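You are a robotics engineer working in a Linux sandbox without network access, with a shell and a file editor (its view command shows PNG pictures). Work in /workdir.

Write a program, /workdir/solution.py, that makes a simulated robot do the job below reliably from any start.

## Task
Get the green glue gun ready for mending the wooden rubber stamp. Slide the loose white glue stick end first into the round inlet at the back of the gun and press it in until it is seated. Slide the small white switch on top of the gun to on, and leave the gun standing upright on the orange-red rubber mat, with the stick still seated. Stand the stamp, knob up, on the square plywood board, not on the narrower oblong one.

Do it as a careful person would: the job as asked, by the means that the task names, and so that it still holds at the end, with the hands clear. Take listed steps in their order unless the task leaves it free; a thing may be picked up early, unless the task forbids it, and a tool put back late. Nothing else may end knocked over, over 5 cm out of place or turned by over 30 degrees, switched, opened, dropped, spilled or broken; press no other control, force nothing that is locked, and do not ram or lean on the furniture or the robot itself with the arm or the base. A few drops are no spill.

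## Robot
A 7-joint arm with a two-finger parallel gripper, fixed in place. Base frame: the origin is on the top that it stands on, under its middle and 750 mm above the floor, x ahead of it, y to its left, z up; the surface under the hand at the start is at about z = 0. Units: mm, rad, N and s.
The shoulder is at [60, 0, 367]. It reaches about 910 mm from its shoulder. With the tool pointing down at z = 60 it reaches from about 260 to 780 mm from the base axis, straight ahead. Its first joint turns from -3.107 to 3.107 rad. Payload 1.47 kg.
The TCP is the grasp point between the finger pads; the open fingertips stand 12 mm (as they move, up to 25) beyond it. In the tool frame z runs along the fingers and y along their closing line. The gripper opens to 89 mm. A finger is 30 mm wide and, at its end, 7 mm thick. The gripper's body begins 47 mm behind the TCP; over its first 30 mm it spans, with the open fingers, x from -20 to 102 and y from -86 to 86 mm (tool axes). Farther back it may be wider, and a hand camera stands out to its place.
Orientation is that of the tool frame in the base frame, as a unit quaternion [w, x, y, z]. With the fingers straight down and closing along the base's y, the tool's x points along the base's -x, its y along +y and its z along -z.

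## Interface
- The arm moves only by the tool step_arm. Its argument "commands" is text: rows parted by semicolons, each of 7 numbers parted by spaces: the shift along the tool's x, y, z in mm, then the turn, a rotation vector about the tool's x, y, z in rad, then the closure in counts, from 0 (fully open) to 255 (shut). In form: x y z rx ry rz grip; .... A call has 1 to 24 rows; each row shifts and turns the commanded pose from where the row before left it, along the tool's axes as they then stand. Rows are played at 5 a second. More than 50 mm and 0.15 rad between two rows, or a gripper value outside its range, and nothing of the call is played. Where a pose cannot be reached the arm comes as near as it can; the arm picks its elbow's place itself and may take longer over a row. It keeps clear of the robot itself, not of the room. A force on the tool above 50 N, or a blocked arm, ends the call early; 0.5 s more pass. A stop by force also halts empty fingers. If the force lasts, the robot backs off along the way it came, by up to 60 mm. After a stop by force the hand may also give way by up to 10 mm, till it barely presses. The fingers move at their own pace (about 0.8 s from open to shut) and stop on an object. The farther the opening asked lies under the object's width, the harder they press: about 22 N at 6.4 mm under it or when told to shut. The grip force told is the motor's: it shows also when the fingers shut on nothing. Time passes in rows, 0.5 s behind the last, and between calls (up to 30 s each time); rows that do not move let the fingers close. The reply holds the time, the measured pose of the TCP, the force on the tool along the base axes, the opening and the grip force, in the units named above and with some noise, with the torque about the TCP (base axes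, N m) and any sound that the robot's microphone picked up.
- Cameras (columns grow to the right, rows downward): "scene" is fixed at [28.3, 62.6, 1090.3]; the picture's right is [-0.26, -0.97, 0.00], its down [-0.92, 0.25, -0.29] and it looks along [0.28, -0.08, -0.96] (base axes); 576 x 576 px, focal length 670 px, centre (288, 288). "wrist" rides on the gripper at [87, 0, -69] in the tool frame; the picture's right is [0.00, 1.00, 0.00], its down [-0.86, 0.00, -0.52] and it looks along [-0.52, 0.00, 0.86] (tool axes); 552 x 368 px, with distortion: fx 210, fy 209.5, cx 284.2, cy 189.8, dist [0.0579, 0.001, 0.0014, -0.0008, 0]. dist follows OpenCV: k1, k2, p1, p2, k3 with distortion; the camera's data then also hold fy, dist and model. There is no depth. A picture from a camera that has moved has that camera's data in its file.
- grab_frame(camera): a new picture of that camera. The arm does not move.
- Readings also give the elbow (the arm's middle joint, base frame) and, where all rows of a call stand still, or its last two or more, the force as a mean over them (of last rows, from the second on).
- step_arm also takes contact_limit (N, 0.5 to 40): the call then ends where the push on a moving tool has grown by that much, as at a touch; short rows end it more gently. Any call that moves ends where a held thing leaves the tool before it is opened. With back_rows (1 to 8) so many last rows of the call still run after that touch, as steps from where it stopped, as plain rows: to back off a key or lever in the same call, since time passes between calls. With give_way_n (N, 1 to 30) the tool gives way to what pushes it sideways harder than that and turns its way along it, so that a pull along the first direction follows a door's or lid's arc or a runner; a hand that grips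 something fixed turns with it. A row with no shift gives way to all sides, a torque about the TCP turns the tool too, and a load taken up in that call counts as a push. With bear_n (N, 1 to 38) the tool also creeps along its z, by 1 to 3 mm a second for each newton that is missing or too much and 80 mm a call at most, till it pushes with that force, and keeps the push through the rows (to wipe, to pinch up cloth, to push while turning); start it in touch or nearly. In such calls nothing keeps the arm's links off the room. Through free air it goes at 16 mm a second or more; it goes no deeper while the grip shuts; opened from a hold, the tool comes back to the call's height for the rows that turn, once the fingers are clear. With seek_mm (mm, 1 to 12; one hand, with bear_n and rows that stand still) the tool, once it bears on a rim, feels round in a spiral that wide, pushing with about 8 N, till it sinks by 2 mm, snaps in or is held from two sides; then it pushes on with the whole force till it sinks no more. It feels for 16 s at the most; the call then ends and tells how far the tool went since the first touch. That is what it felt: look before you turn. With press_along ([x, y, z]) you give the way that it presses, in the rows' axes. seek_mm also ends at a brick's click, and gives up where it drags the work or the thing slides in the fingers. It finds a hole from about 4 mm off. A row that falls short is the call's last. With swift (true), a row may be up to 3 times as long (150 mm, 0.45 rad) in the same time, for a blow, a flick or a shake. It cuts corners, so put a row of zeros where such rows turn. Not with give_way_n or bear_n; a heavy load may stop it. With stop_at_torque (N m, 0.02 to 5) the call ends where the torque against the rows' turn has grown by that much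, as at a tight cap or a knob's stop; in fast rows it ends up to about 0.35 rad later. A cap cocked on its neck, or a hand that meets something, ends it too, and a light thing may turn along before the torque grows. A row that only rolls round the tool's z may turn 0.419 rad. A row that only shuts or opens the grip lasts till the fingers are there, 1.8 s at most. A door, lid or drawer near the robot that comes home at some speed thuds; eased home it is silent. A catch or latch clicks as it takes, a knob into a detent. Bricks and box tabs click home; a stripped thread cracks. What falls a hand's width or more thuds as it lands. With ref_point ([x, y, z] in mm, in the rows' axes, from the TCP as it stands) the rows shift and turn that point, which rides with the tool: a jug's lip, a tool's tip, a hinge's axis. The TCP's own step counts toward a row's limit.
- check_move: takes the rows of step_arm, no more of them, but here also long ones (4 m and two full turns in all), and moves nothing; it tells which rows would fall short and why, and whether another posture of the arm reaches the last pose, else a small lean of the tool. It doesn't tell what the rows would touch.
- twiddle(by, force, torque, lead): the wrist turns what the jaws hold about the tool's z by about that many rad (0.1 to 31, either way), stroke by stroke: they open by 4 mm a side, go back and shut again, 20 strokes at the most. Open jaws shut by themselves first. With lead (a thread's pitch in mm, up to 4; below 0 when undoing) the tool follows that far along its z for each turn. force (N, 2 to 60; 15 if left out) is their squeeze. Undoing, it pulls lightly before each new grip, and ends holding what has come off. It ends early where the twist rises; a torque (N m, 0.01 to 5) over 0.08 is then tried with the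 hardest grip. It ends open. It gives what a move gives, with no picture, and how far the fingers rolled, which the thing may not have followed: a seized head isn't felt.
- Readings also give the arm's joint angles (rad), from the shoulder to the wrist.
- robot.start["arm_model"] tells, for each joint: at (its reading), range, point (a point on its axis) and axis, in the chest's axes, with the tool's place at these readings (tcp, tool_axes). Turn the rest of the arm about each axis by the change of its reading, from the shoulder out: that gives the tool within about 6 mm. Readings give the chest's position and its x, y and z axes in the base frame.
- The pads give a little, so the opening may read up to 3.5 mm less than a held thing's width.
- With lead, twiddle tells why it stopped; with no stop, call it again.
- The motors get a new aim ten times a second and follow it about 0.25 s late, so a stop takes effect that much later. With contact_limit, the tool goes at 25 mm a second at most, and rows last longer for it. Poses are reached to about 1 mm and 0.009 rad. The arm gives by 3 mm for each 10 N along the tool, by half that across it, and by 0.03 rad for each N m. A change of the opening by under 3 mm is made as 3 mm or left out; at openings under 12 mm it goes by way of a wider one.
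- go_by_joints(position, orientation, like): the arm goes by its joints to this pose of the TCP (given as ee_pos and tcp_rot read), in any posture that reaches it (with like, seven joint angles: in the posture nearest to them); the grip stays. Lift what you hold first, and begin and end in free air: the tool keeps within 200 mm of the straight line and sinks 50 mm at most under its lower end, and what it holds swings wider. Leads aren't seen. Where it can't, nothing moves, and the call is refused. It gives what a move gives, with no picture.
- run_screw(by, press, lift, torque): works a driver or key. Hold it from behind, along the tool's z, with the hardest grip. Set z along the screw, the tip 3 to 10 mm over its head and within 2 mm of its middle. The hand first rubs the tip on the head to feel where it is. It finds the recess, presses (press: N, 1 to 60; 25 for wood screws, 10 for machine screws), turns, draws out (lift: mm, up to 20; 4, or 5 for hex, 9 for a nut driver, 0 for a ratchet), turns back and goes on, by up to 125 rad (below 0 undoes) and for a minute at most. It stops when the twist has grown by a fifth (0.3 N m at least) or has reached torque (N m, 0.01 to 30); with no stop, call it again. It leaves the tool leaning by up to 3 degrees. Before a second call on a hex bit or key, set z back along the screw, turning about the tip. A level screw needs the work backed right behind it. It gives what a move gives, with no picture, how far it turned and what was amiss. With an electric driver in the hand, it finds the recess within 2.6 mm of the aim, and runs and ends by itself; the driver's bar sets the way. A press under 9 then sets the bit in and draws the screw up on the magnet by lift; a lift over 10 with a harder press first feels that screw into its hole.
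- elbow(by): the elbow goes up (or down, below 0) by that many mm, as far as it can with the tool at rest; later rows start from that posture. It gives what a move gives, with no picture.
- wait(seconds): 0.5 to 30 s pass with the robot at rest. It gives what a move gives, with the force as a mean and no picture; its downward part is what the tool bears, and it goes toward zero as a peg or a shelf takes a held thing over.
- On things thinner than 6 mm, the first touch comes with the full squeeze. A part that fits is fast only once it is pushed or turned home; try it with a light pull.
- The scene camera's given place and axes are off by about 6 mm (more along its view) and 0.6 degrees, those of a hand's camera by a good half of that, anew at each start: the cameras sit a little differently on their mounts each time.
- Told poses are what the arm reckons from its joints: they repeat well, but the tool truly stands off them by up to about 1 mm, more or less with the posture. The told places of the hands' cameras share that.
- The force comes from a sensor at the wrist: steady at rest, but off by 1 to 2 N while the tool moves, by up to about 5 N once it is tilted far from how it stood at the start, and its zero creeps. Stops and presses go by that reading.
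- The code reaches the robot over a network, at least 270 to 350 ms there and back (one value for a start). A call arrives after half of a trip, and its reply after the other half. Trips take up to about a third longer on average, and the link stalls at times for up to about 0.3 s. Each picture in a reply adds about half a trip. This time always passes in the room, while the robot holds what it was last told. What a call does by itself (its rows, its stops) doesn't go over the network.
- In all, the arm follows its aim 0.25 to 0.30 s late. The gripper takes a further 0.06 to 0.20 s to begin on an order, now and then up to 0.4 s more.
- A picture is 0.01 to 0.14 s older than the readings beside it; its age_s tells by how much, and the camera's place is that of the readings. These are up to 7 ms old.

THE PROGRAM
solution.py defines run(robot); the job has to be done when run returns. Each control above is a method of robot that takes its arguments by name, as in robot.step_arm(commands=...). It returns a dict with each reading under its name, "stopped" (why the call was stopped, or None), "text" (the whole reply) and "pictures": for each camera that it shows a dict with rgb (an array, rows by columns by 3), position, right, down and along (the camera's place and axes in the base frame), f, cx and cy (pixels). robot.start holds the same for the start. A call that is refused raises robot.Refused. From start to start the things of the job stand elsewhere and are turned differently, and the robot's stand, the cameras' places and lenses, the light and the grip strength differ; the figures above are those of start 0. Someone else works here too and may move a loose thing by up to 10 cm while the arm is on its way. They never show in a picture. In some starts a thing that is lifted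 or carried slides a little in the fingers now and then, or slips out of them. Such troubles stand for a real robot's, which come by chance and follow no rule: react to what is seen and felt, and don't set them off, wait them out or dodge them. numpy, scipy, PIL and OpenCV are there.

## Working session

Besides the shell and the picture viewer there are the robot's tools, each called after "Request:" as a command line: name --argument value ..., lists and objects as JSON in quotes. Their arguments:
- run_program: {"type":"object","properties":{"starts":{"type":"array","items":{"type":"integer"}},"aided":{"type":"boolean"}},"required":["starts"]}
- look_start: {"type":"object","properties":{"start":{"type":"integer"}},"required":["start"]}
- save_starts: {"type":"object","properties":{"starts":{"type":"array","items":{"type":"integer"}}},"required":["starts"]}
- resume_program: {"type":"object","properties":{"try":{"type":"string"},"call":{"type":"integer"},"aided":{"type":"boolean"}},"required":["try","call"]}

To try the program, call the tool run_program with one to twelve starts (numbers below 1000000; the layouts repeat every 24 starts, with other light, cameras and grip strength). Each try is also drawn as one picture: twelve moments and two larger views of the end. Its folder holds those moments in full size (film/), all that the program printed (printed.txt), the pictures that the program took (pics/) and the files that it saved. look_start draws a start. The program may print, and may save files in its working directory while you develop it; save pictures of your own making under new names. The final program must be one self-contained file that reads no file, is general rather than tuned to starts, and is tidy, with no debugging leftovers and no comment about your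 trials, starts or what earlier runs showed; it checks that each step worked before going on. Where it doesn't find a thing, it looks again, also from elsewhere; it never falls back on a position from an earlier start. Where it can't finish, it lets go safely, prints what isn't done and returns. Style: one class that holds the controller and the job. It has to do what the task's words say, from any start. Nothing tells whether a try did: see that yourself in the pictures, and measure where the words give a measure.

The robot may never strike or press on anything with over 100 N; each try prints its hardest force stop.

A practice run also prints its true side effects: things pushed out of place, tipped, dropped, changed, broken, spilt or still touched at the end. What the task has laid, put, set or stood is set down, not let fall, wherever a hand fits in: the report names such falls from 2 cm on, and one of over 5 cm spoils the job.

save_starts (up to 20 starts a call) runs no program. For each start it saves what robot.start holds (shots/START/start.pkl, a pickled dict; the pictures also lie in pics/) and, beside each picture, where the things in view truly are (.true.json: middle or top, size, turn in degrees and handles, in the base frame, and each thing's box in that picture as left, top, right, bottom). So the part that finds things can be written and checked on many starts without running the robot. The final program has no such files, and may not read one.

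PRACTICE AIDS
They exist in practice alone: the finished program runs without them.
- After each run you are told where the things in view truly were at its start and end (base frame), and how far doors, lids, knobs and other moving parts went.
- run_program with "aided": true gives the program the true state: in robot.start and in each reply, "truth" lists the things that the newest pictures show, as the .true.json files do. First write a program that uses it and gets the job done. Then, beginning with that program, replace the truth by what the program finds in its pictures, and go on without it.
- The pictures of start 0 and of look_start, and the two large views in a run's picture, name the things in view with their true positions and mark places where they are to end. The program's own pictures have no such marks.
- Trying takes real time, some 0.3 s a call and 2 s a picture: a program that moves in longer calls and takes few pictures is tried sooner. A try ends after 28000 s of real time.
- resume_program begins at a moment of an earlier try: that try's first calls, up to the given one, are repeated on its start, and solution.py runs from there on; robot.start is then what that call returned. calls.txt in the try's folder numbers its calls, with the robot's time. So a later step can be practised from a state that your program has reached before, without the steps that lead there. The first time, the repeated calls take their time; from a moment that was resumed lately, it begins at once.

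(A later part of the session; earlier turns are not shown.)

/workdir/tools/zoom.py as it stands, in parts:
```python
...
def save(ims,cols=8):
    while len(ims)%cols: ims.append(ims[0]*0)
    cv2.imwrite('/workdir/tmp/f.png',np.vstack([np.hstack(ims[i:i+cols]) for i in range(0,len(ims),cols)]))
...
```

View /workdir/runs/054_start30242/film.png

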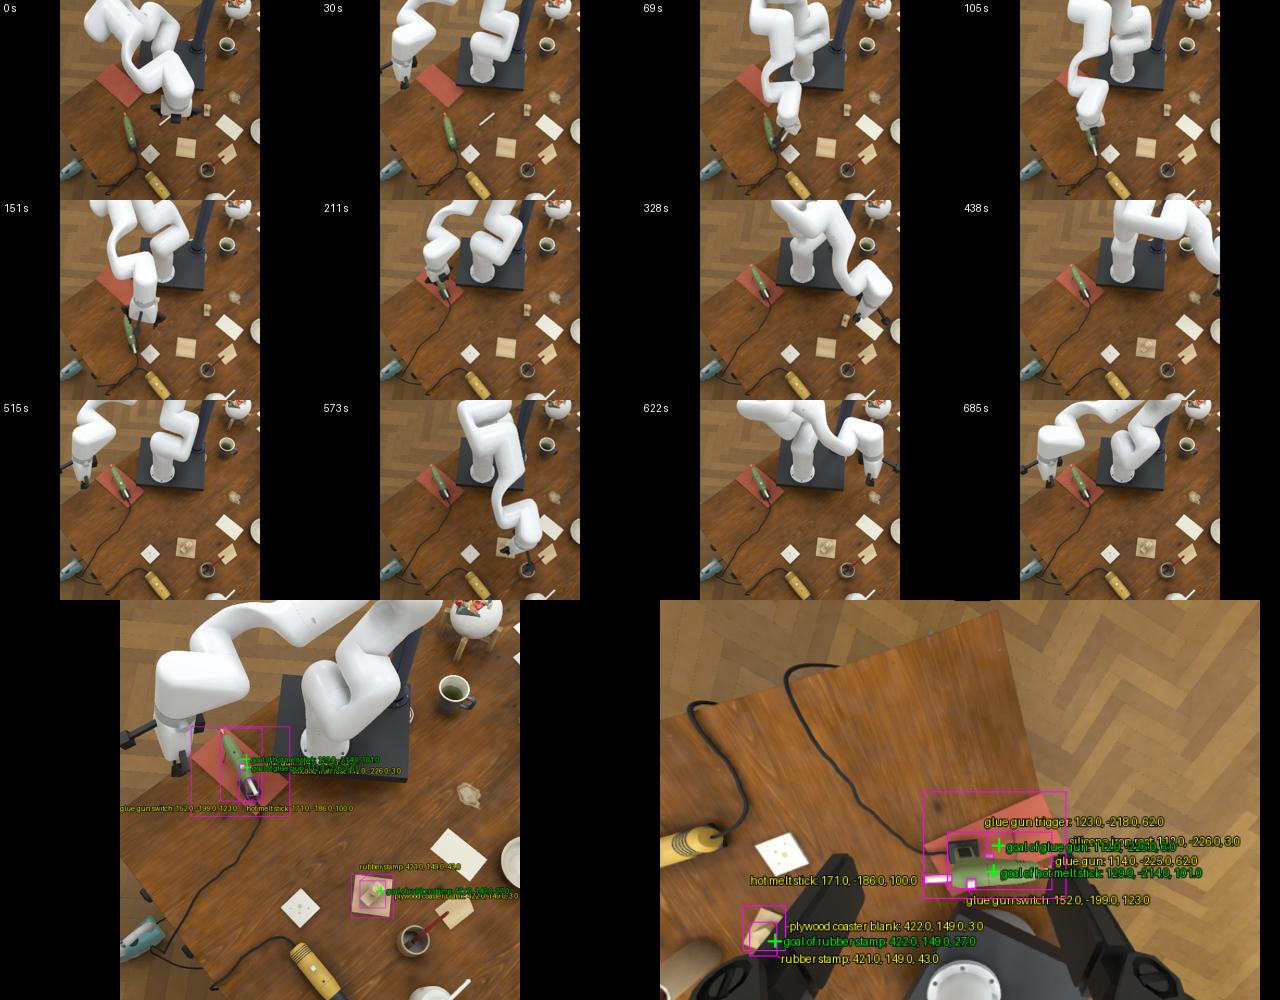

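```bash
cd /workdir && cat src/d_job.py
```

```text
CRUISE = 230.          # height of the TCP at which the empty hand clears everything on the table
FINGERTIP = 25.        # how far the nearly shut fingers reach beyond the TCP
FINGER_EDGE = 15.      # half a finger's width
STICK_TIP = 65.        # how far the held stick reaches out from the TCP, towards the camera
KNOB_Z = 62.           # where the stamp's knob is widest
LEVELLING = 12.        # a push (N) that levels a thing which has tilted in the fingers
SEATED = STICK_LENGTH - BORE_DEPTH
LEAST_QUALITY = {'gun': .3, 'mat': .3, 'board': .55, 'stick': .5, 'stamp': .55}
INLET_TRIMS = ((0, .2), (0, 1.4), (0, -.9), (0, 2.7), (0, -2), (1, .2), (-1, .2), (0, 4.2))
LIFTS = {'gun': (13, 40, 90), 'stamp': (19, 42, 90, 135)}
STEPS = SEAT, SWITCH, PLACE, STAND_UP = (
    'seat the glue stick', 'switch the gun on', 'stand the gun on the mat', 'stand the stamp on the board')


def by_knob(knob, axes):
    """The grasp with the stamp's knob between the ends of the fingers."""
    return knob - (FINGERTIP - 8) * axes[:, 2], axes


class GlueGunJob:
    """Drives the arm and does the job. A step that goes wrong raises an error and is tried afresh."""

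    def __init__(self, robot):
        self.robot = robot
        self.note(robot.start)
        self.aim = self.pose                  # the pose last commanded, from which rows count
        self.grip = 0
        self.offset = np.zeros(3)             # the hand camera's shift on its mount
        self.tones = {'wrist': [], 'scene': []}
        self.places = {}                      # where each thing was last seen
        self.posture = 'stamp'                # the shape that fitted the stamp last
        self.decoys = []                      # look-alikes, as (name, place)
        self.clutter = np.zeros(CELLS, np.float32)
        self.held = None                      # the thing in the hand, with what was read at the grasp
        self.misses = []                      # grasps of the stick that have come to nothing
        self.pressed = False                  # whether the stick has just been pushed home
        self.seated_length = 0                # how far it stood out after that
        self.viewpoints = cycle(((-30, 25), (-30, -25), (-55, 0)))   # places over the gun to look from
        self.done = dict.fromkeys(STEPS, False)
        self.tries = dict.fromkeys(STEPS, 0)

    # Moving

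    def note(self, reply):
        w, x, y, z = reply['tcp_rot']
        self.pose = np.array(reply['ee_pos'], float), Rotation.from_quat([x, y, z, w]).as_matrix()
        self.reply = reply
        return reply

    def rows(self, path, step, angle):
        """Rows that lead through a list of poses, each with the pose at which it ends."""
        rows, (point, axes) = [], self.aim
        for goal, goal_axes in path:
            rotation = turn_between(axes, goal_axes)
            count = int(np.ceil(max(1, np.linalg.norm(goal - point) / step, np.linalg.norm(rotation) / angle)))
            shift = (goal - point) / count
            for _ in range(count):
                text = ' '.join(f'{value:.4f}' for value in [*axes.T @ shift, *rotation / count])
                point, axes = point + shift, axes @ turn(rotation / count)
                rows.append((f'{text} {self.grip}', (point, axes)))
        return rows

    def reachable(self, path):
        rows = self.rows(path[::-(len(path) // 16 + 1)][::-1], 1000, 3.)
        return not self.robot.check_move(commands='; '.join(text for text, _ in rows)).get('would fall short')

    def follow(self, path, step=45., angle=.14, touch=None, **options):
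        """Move through a list of poses. With touch (N), stop at a contact and tell whether there was one."""
        rows = self.rows(path, step, angle)
        if touch:
            options['contact_limit'] = touch
        for first in range(0, len(rows), 24):
            texts, poses = zip(*rows[first:first + 24])
            self.note(self.robot.step_arm(commands='; '.join(texts), **options))
            point, axes = poses[-1]
            rotation = turn_between(axes, self.pose[1])
            if self.reply['stopped'] or np.linalg.norm(self.pose[0] - point) > 5 or np.linalg.norm(rotation) > .05:
                self.aim = self.pose
                self.check_hold()
                if touch and self.reply['stopped']:
                    return True
                raise RuntimeError(f"the arm stopped short: {self.reply['stopped'] or 'out of reach'}")
            self.check_hold()
            if self.held:
                self.held.trail += poses
        self.aim = (point + self.pose[0]) / 2, axes @ turn(rotation / 2)
        return False

    def shift(self, vector, **options):
        return self.follow([(self.aim[0] + vector, self.aim[1])], **options)

    def settle(self, goal, tolerance=.5):
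        """Work off what is left between the measured pose and a goal close by."""
        for gain in (1, .7, .6, .6, .6, .6):
            error, rotation = goal[0] - self.pose[0], turn_between(self.pose[1], goal[1])
            if np.linalg.norm(error) < tolerance and np.linalg.norm(rotation) < tolerance / 70:
                break
            self.follow([(self.aim[0] + gain * error, self.aim[1] @ turn(gain * rotation))] * 2, step=15)

    def open_to(self, opening):
        self.grip = int(np.clip(255 * (1 - opening / 88.8), 0, 255))
        self.follow([self.aim])

    def way_to(self, goal, cruise=CRUISE):
        """Poses that lead up, round the robot and down to the goal, without winding up the wrist."""
        start, end = to_polar(self.aim, -self.reply['joint angles'][6]), to_polar(goal)
        if abs(end[3] - start[3]) > 5 and abs(end[3]) > 2.9:
            end = to_polar(goal, start[3])
        corners = [start, start.copy(), end.copy(), end]
        for corner in corners[1:3]:
            corner[2] = max(corner[2], cruise)
        path = []
        for first, second in zip(corners, corners[1:]):
            change = second - first
            count = np.ceil(max(np.hypot(change[0] * max(first[1], second[1]), np.hypot(*change[1:3])) / 44,
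                                (abs(change[0] + change[3]) + np.hypot(*change[4:])) / .135, abs(change[3]) / .2))
            path += [from_polar(first + change * share) for share in np.linspace(0, 1, int(count) + 1)[1:]]
        return path or [goal]

    def travel(self, goal, cruise=CRUISE):
        if not self.reachable(self.way_to(goal, cruise)):
            azimuth, radius, _, roll = to_polar(goal)[:4]
            self.unwind(from_polar([azimuth, np.clip(radius, 320, 480), 330, np.clip(roll, -2.7, 2.7), 0, 0]))
        self.follow(self.way_to(goal, cruise))

    def unwind(self, goal):
        """Rise, and go to a high pose by the joints, into a posture with the elbow up and room to move."""
        azimuth, radius, height, roll = to_polar(self.pose)[:4]
        rises = ((self.aim[0] + max(0, 290 - height) * UP, self.aim[1]),
                 from_polar([azimuth, np.clip(radius, 320, 600), 290, roll, 0, 0]))
        self.follow([next((pose for pose in rises if self.reachable([pose])), self.aim)], step=30)
        x, y, z, w = Rotation.from_matrix(goal[1]).as_quat()
        azimuth, _, _, roll = to_polar(goal)[:4]
        try:
            self.note(self.robot.go_by_joints(position=goal[0].tolist(), orientation=[w, x, y, z],
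                                              like=[float(azimuth), -.2, 0, 2.3, 0, 1.1, float(-roll)]))
            self.aim = self.pose
        except self.robot.Refused:
            self.follow(self.way_to(goal, 330))

    # Looking

    def look(self, camera='wrist'):
        picture = self.robot.grab_frame(camera=camera)['pictures'][camera]
        offset = self.pose[1] @ self.offset if camera == 'wrist' else 0
        return develop(picture, offset, self.tones[camera], self.places.get('board'))

    def look_at(self, place, roll, height):
        point = at(place, [0, 0, 0]) + 45 * heading(azimuth_of(place) + roll)
        self.travel(from_polar([azimuth_of(point), np.clip(apart(point, ARM_AXIS), 250, 680), height, roll, 0, 0]))
        return self.look()

    def overlook(self, azimuth, radius=350):
        return from_polar([azimuth, radius, 340, 0, 0, -.3])

    def survey(self):
        """Look over the table with both cameras, find the things that have no place and map the clutter."""
        self.open_to(88.8)
        side = 1 if self.pose[0][1] > 0 else -1
        stations = [(1.25, 320), (.7, 400), (.3, 290), (-.1, 430), (-.55, 300), (-1.1, 370)]
        near, poses, far = [], [], []
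        for index, (azimuth, radius) in enumerate(stations[::side]):
            (self.travel if index else self.unwind)(self.overlook(azimuth, radius))
            near.append(self.look())
            poses.append(self.pose)
            if index in (0, len(stations) - 1):
                far.append(self.look('scene'))
        change = np.median([camera_offset(view, pose)[1] for view, pose in zip(near, poses)], axis=0)
        self.offset = self.offset + change
        for view, pose in zip(near, poses):
            view.eye += pose[1] @ change
        for name in [name for name in LEAST_QUALITY if name not in self.places]:
            seen = [(quality * weight, place) for views, weight in ((near, 1), (far, .6)) for view in views
                    for quality, place in self.candidates(view, name) if quality > LEAST_QUALITY[name] - .15]
            if seen:
                self.places[name] = max(seen, key=lambda one: one[0] + sum(
                    quality ** 2 for quality, place in seen if apart(place, one[1]) < 35))[1]
        self.clutter = clutter_heights(near, self.places)
        return True

    def candidates(self, view, name):
        return [(quality, place) for quality, place in find(view, name)
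                if not any(name == kind and apart(place, decoy) < 25 for kind, decoy in self.decoys)]

    def lies_on(self, support, points, margin):
        return support in self.places and margin_on(support, within(self.places[support], points)) > margin

    def ground(self, point):
        """The height of the mat, the board or the table under a point."""
        return max((top_of(flat) for flat in FLATS if self.lies_on(flat, point[None], 0)), default=0)

    def on_its_support(self, view, name, quality, place):
        """Fit a thing again where it turns out to stand higher or lower than was assumed."""
        foot = at(place, [-30 * (name == 'gun') + 20 * (name in FALLS), 0, 0])
        height = 0 if name in FLATS else self.ground(foot)
        return (quality, place) if place[3] == height else refine(view, name, [*place[:3], height])

    def see(self, name, view, slack=0.):
        """Bring a thing's place up to date from a view; tells whether the view shows it."""
        known = self.places[name]
        model = self.posture if name == 'stamp' else name
        fits = [self.on_its_support(view, model, *refine(view, model, known))]
        if fits[0][0] < LEAST_QUALITY[name] + .25 or apart(fits[0][1], known) > 10:
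            fits += [self.on_its_support(view, name, quality, place) for quality, place in self.candidates(view, name)
                     if apart(place, known) < 220]
        quality, place = max(fits, key=lambda entry: entry[0])
        if quality < LEAST_QUALITY[name] - slack:
            return False
        place[2] = known[2] + wrap(place[2] - known[2], SYMMETRY[name])
        self.places[name] = place
        return True

    def has_moved(self, name, before, shift):
        return apart(self.places[name], before) > shift or abs(self.places[name][2] - before[2]) > .2

    def see_stamp(self):
        """Look at the stamp from three sides, for its place and its posture; tells whether the views agree on one."""
        last = self.places['stamp']
        self.unwind(self.overlook(azimuth_of(last)))
        self.open_to(88.8)
        views = [self.look_at(last, roll, 260) for roll in (.8, -.8, 0)]
        fits = []
        for view in views:
            hints = [(name, *hint) for name in ('stamp', *FALLS) for hint in find(view, name)]
            hints.append(('stamp top', *search(view, 'stamp top', self.places['board'][:2], top_of('board'), 60)))
            for name, quality, place in hints:
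                if quality > .45 and apart(place, last) < 280:
                    place = self.on_its_support(view, name, quality, place)[1]
                    qualities, places = zip(*(refine(other, name, place) for other in views))
                    fits.append((np.median(qualities), name, np.median(places, axis=0)))
        fits = [entry for entry in fits if entry[0] > LEAST_QUALITY['stamp']]
        if fits:
            _, self.posture, self.places['stamp'] = max(fits, key=lambda entry: entry[0])
        return bool(fits)

    def locate(self, name):
        """Look at a thing from close by. Where it is not seen, look from other sides, then all over again."""
        for _ in range(2):
            if name in self.places:
                if self.see_stamp() if name == 'stamp' else any(
                        self.see(name, self.look_at(self.places[name], roll, height), slack)
                        for roll, height, slack in ((0, CRUISE, 0), (.9, 290, .05), (-.9, 290, .1))):
                    return self.places[name]
                self.decoys.append((name, self.places.pop(name)))
            self.survey()
            self.decoys = [entry for entry in self.decoys if name in self.places or entry[0] != name]
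        raise RuntimeError(f'the {name} is not to be found')

    def close_in(self, name, grasp, opening, stand_off):
        """Hover over a grasp till a picture shows the thing where the hand expects it."""
        self.open_to(opening)
        self.travel(self.above(name, grasp, stand_off))
        before = self.places[name]
        if not self.see(name, self.look(), slack=.25) or self.has_moved(name, before, 12):
            raise RuntimeError(f'the {name} is no longer where it was')

    def above(self, name, grasp, height):
        point, axes = tool_at(self.places[name], grasp)
        return point - height * axes[:, 2], axes

    # Gripping and carrying

    def crowding(self, heights, pose, opening):
        return intrusion(heights, pose[0] + hand_points(opening) @ pose[1].T) + cramp(pose)

    def first_in_reach(self, options, what):
        """The cheapest of some (cost, path, choice) whose path the arm can follow."""
        for _, path, choice in sorted(options, key=lambda option: option[0])[:14]:
            if self.reachable(path()):
                return choice
        raise LookupError(f'{what} is out of reach')

    def pick(self, name, grasp, widths):
        """Come down on a thing and shut the fingers; they have to end within the given widths."""
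        self.follow([self.above(name, grasp, 45)])
        self.settle(self.above(name, grasp, 45), 1.)
        goal = self.above(name, grasp, 0)
        if self.follow([(goal[0] + self.aim[0] - self.pose[0], goal[1])], step=5, touch=6):
< truncated lines 281-394 >
...ERTIP + 1.5) * UP, downward(flip)
            pose = tool_at(place, grasp)
            swing = abs(to_polar(pose)[3] - to_polar(self.over_gun(-100, 0))[3])
            cost = self.crowding(heights, pose, 20) + sum(map(self.ground, pose[0] + fingertips @ pose[1].T))
            cost += 2 * swing + abs(tip - STICK_TIP) + 12 * self.misses.count((flip, tip))
            options.append((cost, lambda pose=pose: self.way_to(pose), (grasp, flip, tip)))
        try:
            grasp, flip, tip = self.first_in_reach(options, 'the stick')
        except LookupError:
            self.draw_out('stick', 'stick', 20, (7, 13))
            raise
        self.close_in('stick', grasp, 20, 85)
        self.misses.append((flip, tip))
        self.pick('stick', grasp, (7, 13))
        self.misses.clear()
        return np.array([tip, 0, self.held.standing - STICK_RADIUS])

    def insert_stick(self):
        hold = self.fetch_stick()
        self.shift(25 * UP, step=8)
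        view = self.look()
        fits = [stick_in_hand(view, self.pose, hold + [shift, 0, 0], (3, 1, 0)) for shift in (0, -12, 12)]
        hold = max(fits, key=lambda entry: entry[0])[1]
        if not 50 < hold[0] < 82:
            raise RuntimeError('the stick is not held where it should be')
        self.held.girth = stick_girth(view, self.pose, hold)
        for _ in range(3):
            before = self.places['gun']
            self.travel(self.over_gun(-60, 180), 180)
            if not self.see('gun', self.look()):
                raise RuntimeError('the gun is no longer where it was')
            if not self.has_moved('gun', before, 12):
                break
        trim = next((trim for trim in INLET_TRIMS if self.enter(hold, trim)), None)
        if trim is None:
            raise RuntimeError('the stick does not enter the inlet')
        self.follow([self.at_inlet(hold, FINGER_EDGE + 6 - hold[0], trim)], step=4, touch=6)
        self.sight_gun(self.look())
        if within(self.places['gun'], self.pose[0] + self.pose[1] @ hold)[0] < INLET_X + 25:
            raise RuntimeError('the stick has not gone into the gun')
        self.let_go(14)
        del self.places['stick']
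        self.shift(40 * UP, step=15)

    def at_inlet(self, hold, gap, trim):
        """The pose at which the held stick's tip is this far before the inlet, trimmed sideways and upwards."""
        tip = np.array([INLET_X - gap, trim[0], BORE_Z + trim[1]])
        return tool_at(self.places['gun'], (tip - downward(0) @ hold, downward(0)))

    def sight_gun(self, view):
        """Fit the gun's back from close by; gives how far the gun has gone ahead."""
        before = self.places['gun']
        self.places['gun'] = refine(view, 'gun', before, (2, 2, 0, 0))[1]
        return within(before, at(self.places['gun'], [0, 0, 0]))[0]

    def line_up(self, hold, steps):
        """Measure the stick's tip and the gun's back in one picture."""
        view = self.look()
        hold[:] = stick_in_hand(view, self.pose, hold, steps)[1]
        if abs(stick_girth(view, self.pose, hold) / self.held.girth - 1) > .12:
            raise RuntimeError('the stick has tilted in the fingers')
        self.sight_gun(view)

    def enter(self, hold, trim):
        """Bring the stick's tip a little way into the inlet; a tip that misses pushes the gun along."""
        point, axes = self.at_inlet(hold, 12, trim)
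        if self.pose[0][2] > point[2] + 20:
            self.follow([(np.array([*point[:2], self.aim[0][2]]), axes), (point + 35 * UP, axes)], step=25)
        if self.follow([(point, axes)], step=5, touch=5):
            raise RuntimeError('the stick met something behind the gun')
        self.line_up(hold, (2, 1, 0))
        self.settle(self.at_inlet(hold, 4, trim), 1.)
        self.line_up(hold, (0, 1, 0))
        self.settle(self.at_inlet(hold, 3, trim))
        self.shift(9 * heading(self.places['gun'][2]), step=1.5)
        return self.sight_gun(self.look()) < 3

    def press_stick(self, length):
        """Push the stick's end with the shut fingers till the gun itself gives."""
        behind = INLET_X - FINGER_EDGE
        height = BORE_Z - droop(length) - 9 + FINGERTIP
        self.open_to(0)
        start = behind - length - droop(length) - 12
        self.travel(self.over_gun(start, height + 35), 170)
        if self.follow([self.over_gun(start, height)], step=5, touch=5):
            raise RuntimeError('the fingers met something behind the stick')
        self.settle(self.over_gun(start + 3, height), .8)
        height += droop(length) - droop(SEATED)
        self.follow([self.over_gun(behind - SEATED - 2, height)], step=3)
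        self.follow([self.over_gun(behind - SEATED + 3, height)], step=1)
        self.follow([self.over_gun(behind - SEATED - 6, height)], step=3)
        self.pressed = True

    # The switch

    def wipe_switch(self, travel):
        """Slide the switch under a light pressure, which also keeps the gun from sliding along."""
        start, height = SWITCH_X + travel, SWITCH_Z + FINGERTIP
        self.open_to(0)
        self.travel(self.over_gun(start, height + 8), 170)
        self.settle(self.over_gun(start, height + 4), .8)
        if not self.shift(-10 * UP, step=1, touch=3):
            raise RuntimeError('the fingers have missed the switch')
        self.follow([self.aim] * 5, bear_n=5)
        self.shift((SWITCH_STROKE - travel + 4) * heading(self.places['gun'][2]), step=1, bear_n=5)
        self.shift(8 * UP, step=2)

    def push_switch(self, travel):
        """Push the switch from behind with the edge of the shut fingers."""
        start, height = SWITCH_X + travel - FINGER_EDGE - 11.5, SWITCH_Z - 7 + FINGERTIP
        self.open_to(0)
        self.travel(self.over_gun(start, height + 15), 170)
        if self.follow([self.over_gun(start, height)], step=3, touch=4):
            raise RuntimeError('the fingers met something behind the switch')
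        self.settle(self.over_gun(start, height), .6)
        ahead = heading(self.places['gun'][2])
        self.shift((SWITCH_STROKE - travel + 9) * ahead, step=1.5)
        self.shift(4 * UP - 4 * ahead, step=3)

    # The gun

    def inspect_gun(self):
        """Look at the gun from above; gives how far the stick stands out and how far the switch is slid."""
        for _ in range(3):
            if 'gun' not in self.places:
                self.locate('gun')
            x, y = next(self.viewpoints)
            self.travel(self.over_gun(x, CRUISE, y))
            self.open_to(88.8)
            before, view = self.places['gun'], self.look()
            if not self.see('gun', view):
                self.locate('gun')
            elif not self.has_moved('gun', before, 15):
                travel = switch_travel(view, self.places['gun'])
                if travel is not None:
                    return stick_in_gun(view, self.places['gun']), travel
        raise RuntimeError('the gun cannot be made out')

    def move_gun(self):
        gun = self.places['gun']
        azimuth = azimuth_of(gun)
        views = []
        for side in (.25, -.35, -.7, .6):
            self.travel(self.overlook(azimuth + side, np.clip(apart(gun, ARM_AXIS), 320, 480)))
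            views.append(self.look())
            anchor, winding, score = trace_cord(views, gun)
            if len(views) > 1 and score > 20:
                break
        mat = self.locate('mat')
        spots = spots_on_mat(gun, mat, anchor, winding, height_map(self.clutter, self.places, 'gun'))
        options = []
        for flip in (0, np.pi):
            grasp = np.array([-43., 0, 87]), downward(flip)
            roll = to_polar(tool_at(gun, grasp))[3]
            for cost, way in self.plan_routes('gun', grasp, 'mat', spots)[:40:4]:
                end = roll + way[-1][2] - gun[2] - azimuth_of(way[-1]) + azimuth
                cost += 100 * max(0, abs(end) - 2.8, abs(roll) - 2.8)
                options.append((cost, lambda grasp=grasp, way=way: self.way_to(tool_at(gun, grasp)) + [
                    tool_at(place, grasp) for place in way], grasp))
        grasp = self.first_in_reach(options, 'the way to the mat')
        self.close_in('gun', grasp, 62, 125)
        self.pick('gun', grasp, (26.5, 32.5))
        self.carry('gun', grasp, 'mat', spots)

    def prepare_gun(self):
        """Do whichever of the gun's steps is next; tells whether all of them hold."""
        length, travel = self.inspect_gun()
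        if self.pressed and length is not None:
            self.seated_length, self.pressed = min(length, SEATED + 1), False
        self.done[SEAT] = length is not None and length < self.seated_length + 1.3
        self.done[SWITCH] = travel > SWITCH_STROKE - 1.5
        self.done[PLACE] = self.lies_on('mat', at(self.places['gun'], FEET['gun']), 3)
        undone = [step for step in (SEAT, SWITCH, PLACE) if not self.done[step]]
        if length is None:
            self.seated_length = 0
            self.insert_stick()
        elif undone:
            step = min(undone, key=lambda step: self.tries[step] // 5)
            if PLACE in undone and self.tries[PLACE] and length < SEATED + 10:
                step = PLACE    # a gun that was set down on the way may stand askew, which spoils the measures
            self.tries[step] += 1
            if step == SEAT:
                self.press_stick(length)
            elif step == SWITCH:
                (self.wipe_switch if self.tries[step] % 2 else self.push_switch)(travel)
            else:
                self.move_gun()
        return not undone

    # The stamp

    def right_stamp(self):
        """Take the fallen stamp by its knob, turn it upright in the air and set it down close by."""
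        place, fall = self.places['stamp'], FALLS[self.posture]
        knob = toppled(KNOB_Z * UP, *fall)
        self.open_to(50)
        heights = height_map(self.clutter, self.places, 'stamp')
        options = []
        for lean in (.55, .4, .2):
            grasp = by_knob(knob, downward(0, (0, lean, 0)))
            path = self.way_to(self.above('stamp', grasp, 60), 180) + [tool_at(place, grasp)]
            options.append((self.crowding(heights, path[-1], 52) - 40 * lean, lambda path=path: path, (lean, grasp)))
        lean, grasp = self.first_in_reach(options, 'the fallen stamp')
        self.travel(self.above('stamp', grasp, 60), 180)
        options = []
        for x, y, swing in product((60, 20, -20, -60), (0, -40, 40), np.arange(-3, 3.1, .5)):
            way = [tool_at(compose(place, share * np.array([x, y, swing, 0])),
                           by_knob((1 - share) * knob * (1, 0, 0) + (KNOB_Z + 24) * UP,
                                   downward(0, (0, lean - share * np.pi / 2, 0)))) for share in np.linspace(0, 1, 9)]
            spot = compose(place, (x, y, swing + fall[0], 0))
            grounds = [self.ground(foot) for foot in at(spot, 1.3 * FEET['stamp'])]
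            cost = max(self.crowding(heights, pose, 52) for pose in way[::2]) + 4 * abs(swing) + np.hypot(x, y) / 8
            cost += intrusion(heights, at(spot, FEET['stamp'])) + 20 * np.ptp(grounds)
            options.append((cost, lambda way=way: way, (way, np.array([*spot[:3], max(grounds)]))))
        way, spot = self.first_in_reach(options, 'a place to stand the fallen stamp')
        self.pick('stamp', grasp, (21, 31))
        self.follow(way, step=10, angle=.07)
        self.held.standing = way[-1][0][2] - 24 - place[3]
        self.places['stamp'] = spot
        self.set_down(spot[3], LEVELLING)

    def stand_stamp(self):
        """Carry the stamp to the board unless it stands there; tells whether it does."""
        self.done[STAND_UP] = False
        board = self.locate('board')
        stamp = self.locate('stamp')
        if self.posture in FALLS:
            try:
                self.right_stamp()
            except LookupError:
                self.draw_out('stamp', self.posture, 46, (15, 33))
            return False
        self.done[STAND_UP] = self.lies_on('board', at(stamp, FEET['stamp']), 1)
        if self.done[STAND_UP]:
            return True
        heights = height_map(self.clutter, self.places, 'stamp')
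        azimuth = azimuth_of(stamp)
        swing = azimuth_of(board) - azimuth
        spots = [(3 * abs(extra), (0, 0, stamp[2] + swing + extra - board[2], top_of('board')))
                 for extra in (0, .7, -.7, 1.4, -1.4)]
        goals = [(cost, compose(board, spot)) for cost, spot in spots]
        options = []
        for roll in (0, .6, -.6, 1.2, -1.2, 1.8, -1.8, 2.4, -2.4):
            for lean in (0, .2, .4, .55):
                grasp = by_knob(KNOB_Z * UP, turn((azimuth - stamp[2]) * UP) @ downward(roll, (0, lean, 0)))
                first = tool_at(stamp, grasp)
                cost, goal = min(((cost + self.crowding(heights, tool_at(goal, grasp), 52), goal)
                                  for cost, goal in goals), key=lambda entry: entry[0])
                cost += self.crowding(heights, first, 52) + 3 * abs(roll) + 20 * lean
                way = [tool_at(place, grasp) for place in route(stamp, goal, 0) + LIFTS['stamp'][0] * RISE]
                options.append((cost, lambda first=first, way=way: self.way_to(first) + way, grasp))
        grasp = self.first_in_reach(options, 'the stamp')
        self.close_in('stamp', grasp, 54, 85)
        self.pick('stamp', grasp, (21, 31))
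        self.carry('stamp', grasp, 'board', spots)
        return False

    # The whole job

    def recover(self):
        """Take whatever is in the hand back the way it came, set it down, and lift the hand clear."""
        if self.held:
            lowest = self.held.standing + (60 if self.held.name == 'stick' else 12)
            way_back = [pose for pose in self.held.trail[::-1] if pose[0][2] > lowest]
            self.places[self.held.name] = self.held.origin
            with suppress(RuntimeError, self.robot.Refused):
                self.follow([self.aim] + way_back, step=25)
        if self.held:
            with suppress(RuntimeError, self.robot.Refused):
                self.set_down(self.held.origin[3], LEVELLING)
        with suppress(RuntimeError, self.robot.Refused):
            self.unwind(self.overlook(to_polar(self.pose)[0]))

    def attempt(self, step, tries):
        """Repeat a step till it tells that all is well."""
        for _ in range(tries):
            try:
                if step():
                    return True
            except Exception as trouble:
                print(f'Setback: {trouble}.')
                self.recover()
        return False

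    def run(self):
        self.attempt(self.survey, 3)
        gun_ready = self.attempt(self.prepare_gun, 20)
        self.attempt(self.stand_stamp, 10)
        if gun_ready:
            self.attempt(self.prepare_gun, 5)
        self.recover()
        undone = [step for step in STEPS if not self.done[step]]
        print(f"Not done: {', '.join(undone)}." if undone else 'The job is done.')


def run(robot):
    GlueGunJob(robot).run()
```

```bash
cd /workdir && python3 - <<'E'
from PIL import Image
import numpy as np
names=['298','301','305','334','337','340','376','380','383','517','520','523']
ims=[Image.open(f'runs/054_start30242/pics/{n}_wrist.png').convert('RGB') for n in names]
W,H=ims[0].size
sheet=Image.new('RGB',(W*3,H*4))
for i,im in enumerate(ims): sheet.paste(im,((i%3)*W,(i//3)*H))
sheet.save('tmp/sheet_30242.png')
E
cat tools/vis.py
```

```text
import sys,pickle,json,glob,numpy as np,cv2
for f in sorted(glob.glob('/workdir/src/[abc]_*.py')): exec(open(f).read())
NAMES={'stick':'hot melt stick','gun':'glue gun','stamp':'rubber stamp','board':'plywood coaster blank','mat':'iron rest'}
def true_place(T,n):
    t=T.get(NAMES[n])
    if t is None: return None
    c=t.get('centre',t.get('top')); return np.array([c[0],c[1],np.radians(t['yaw']+(90 if n in('stick','mat') else 0)),0])
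def shots(ids=range(40)):
    for i in ids:
        s=pickle.load(open(f'/workdir/shots/{i}/start.pkl','rb')); T={}
        for j in (i%24,i%24+24):
          for g in glob.glob(f'/workdir/shots/{j}/pics/*.true.json'):
            for t in json.load(open(g))['things']: T.setdefault(t['name'],t)
        for cam in ('scene','wrist'):
            w,x,y,z=s['tcp_rot']
            yield dict(name=f'{i}{cam[0]}',cam=cam,pic=s['pictures'][cam],truth=T,pose=(np.array(s['ee_pos']),Rotation.from_quat([x,y,z,w]).as_matrix()))
def logs(*ds):
    for d in ds:
        for k,e in enumerate(pickle.load(open(f'/workdir/runs/{d}/log.pkl','rb'))):
            e['name']=f"{d[-7:]}:{k}"; yield e
def paint(v):
    c=v.colour; out=np.zeros(v.inside.shape+(3,),np.float32)
    for n,col in dict(white=(255,255,255),green=(0,255,0),wood=(0,200,255),red=(0,0,255),dark=(160,60,0)).items(): out+=c[n][...,None]*np.float32(col)
    return np.clip(out*v.inside[...,None],0,255).astype(np.uint8)
```

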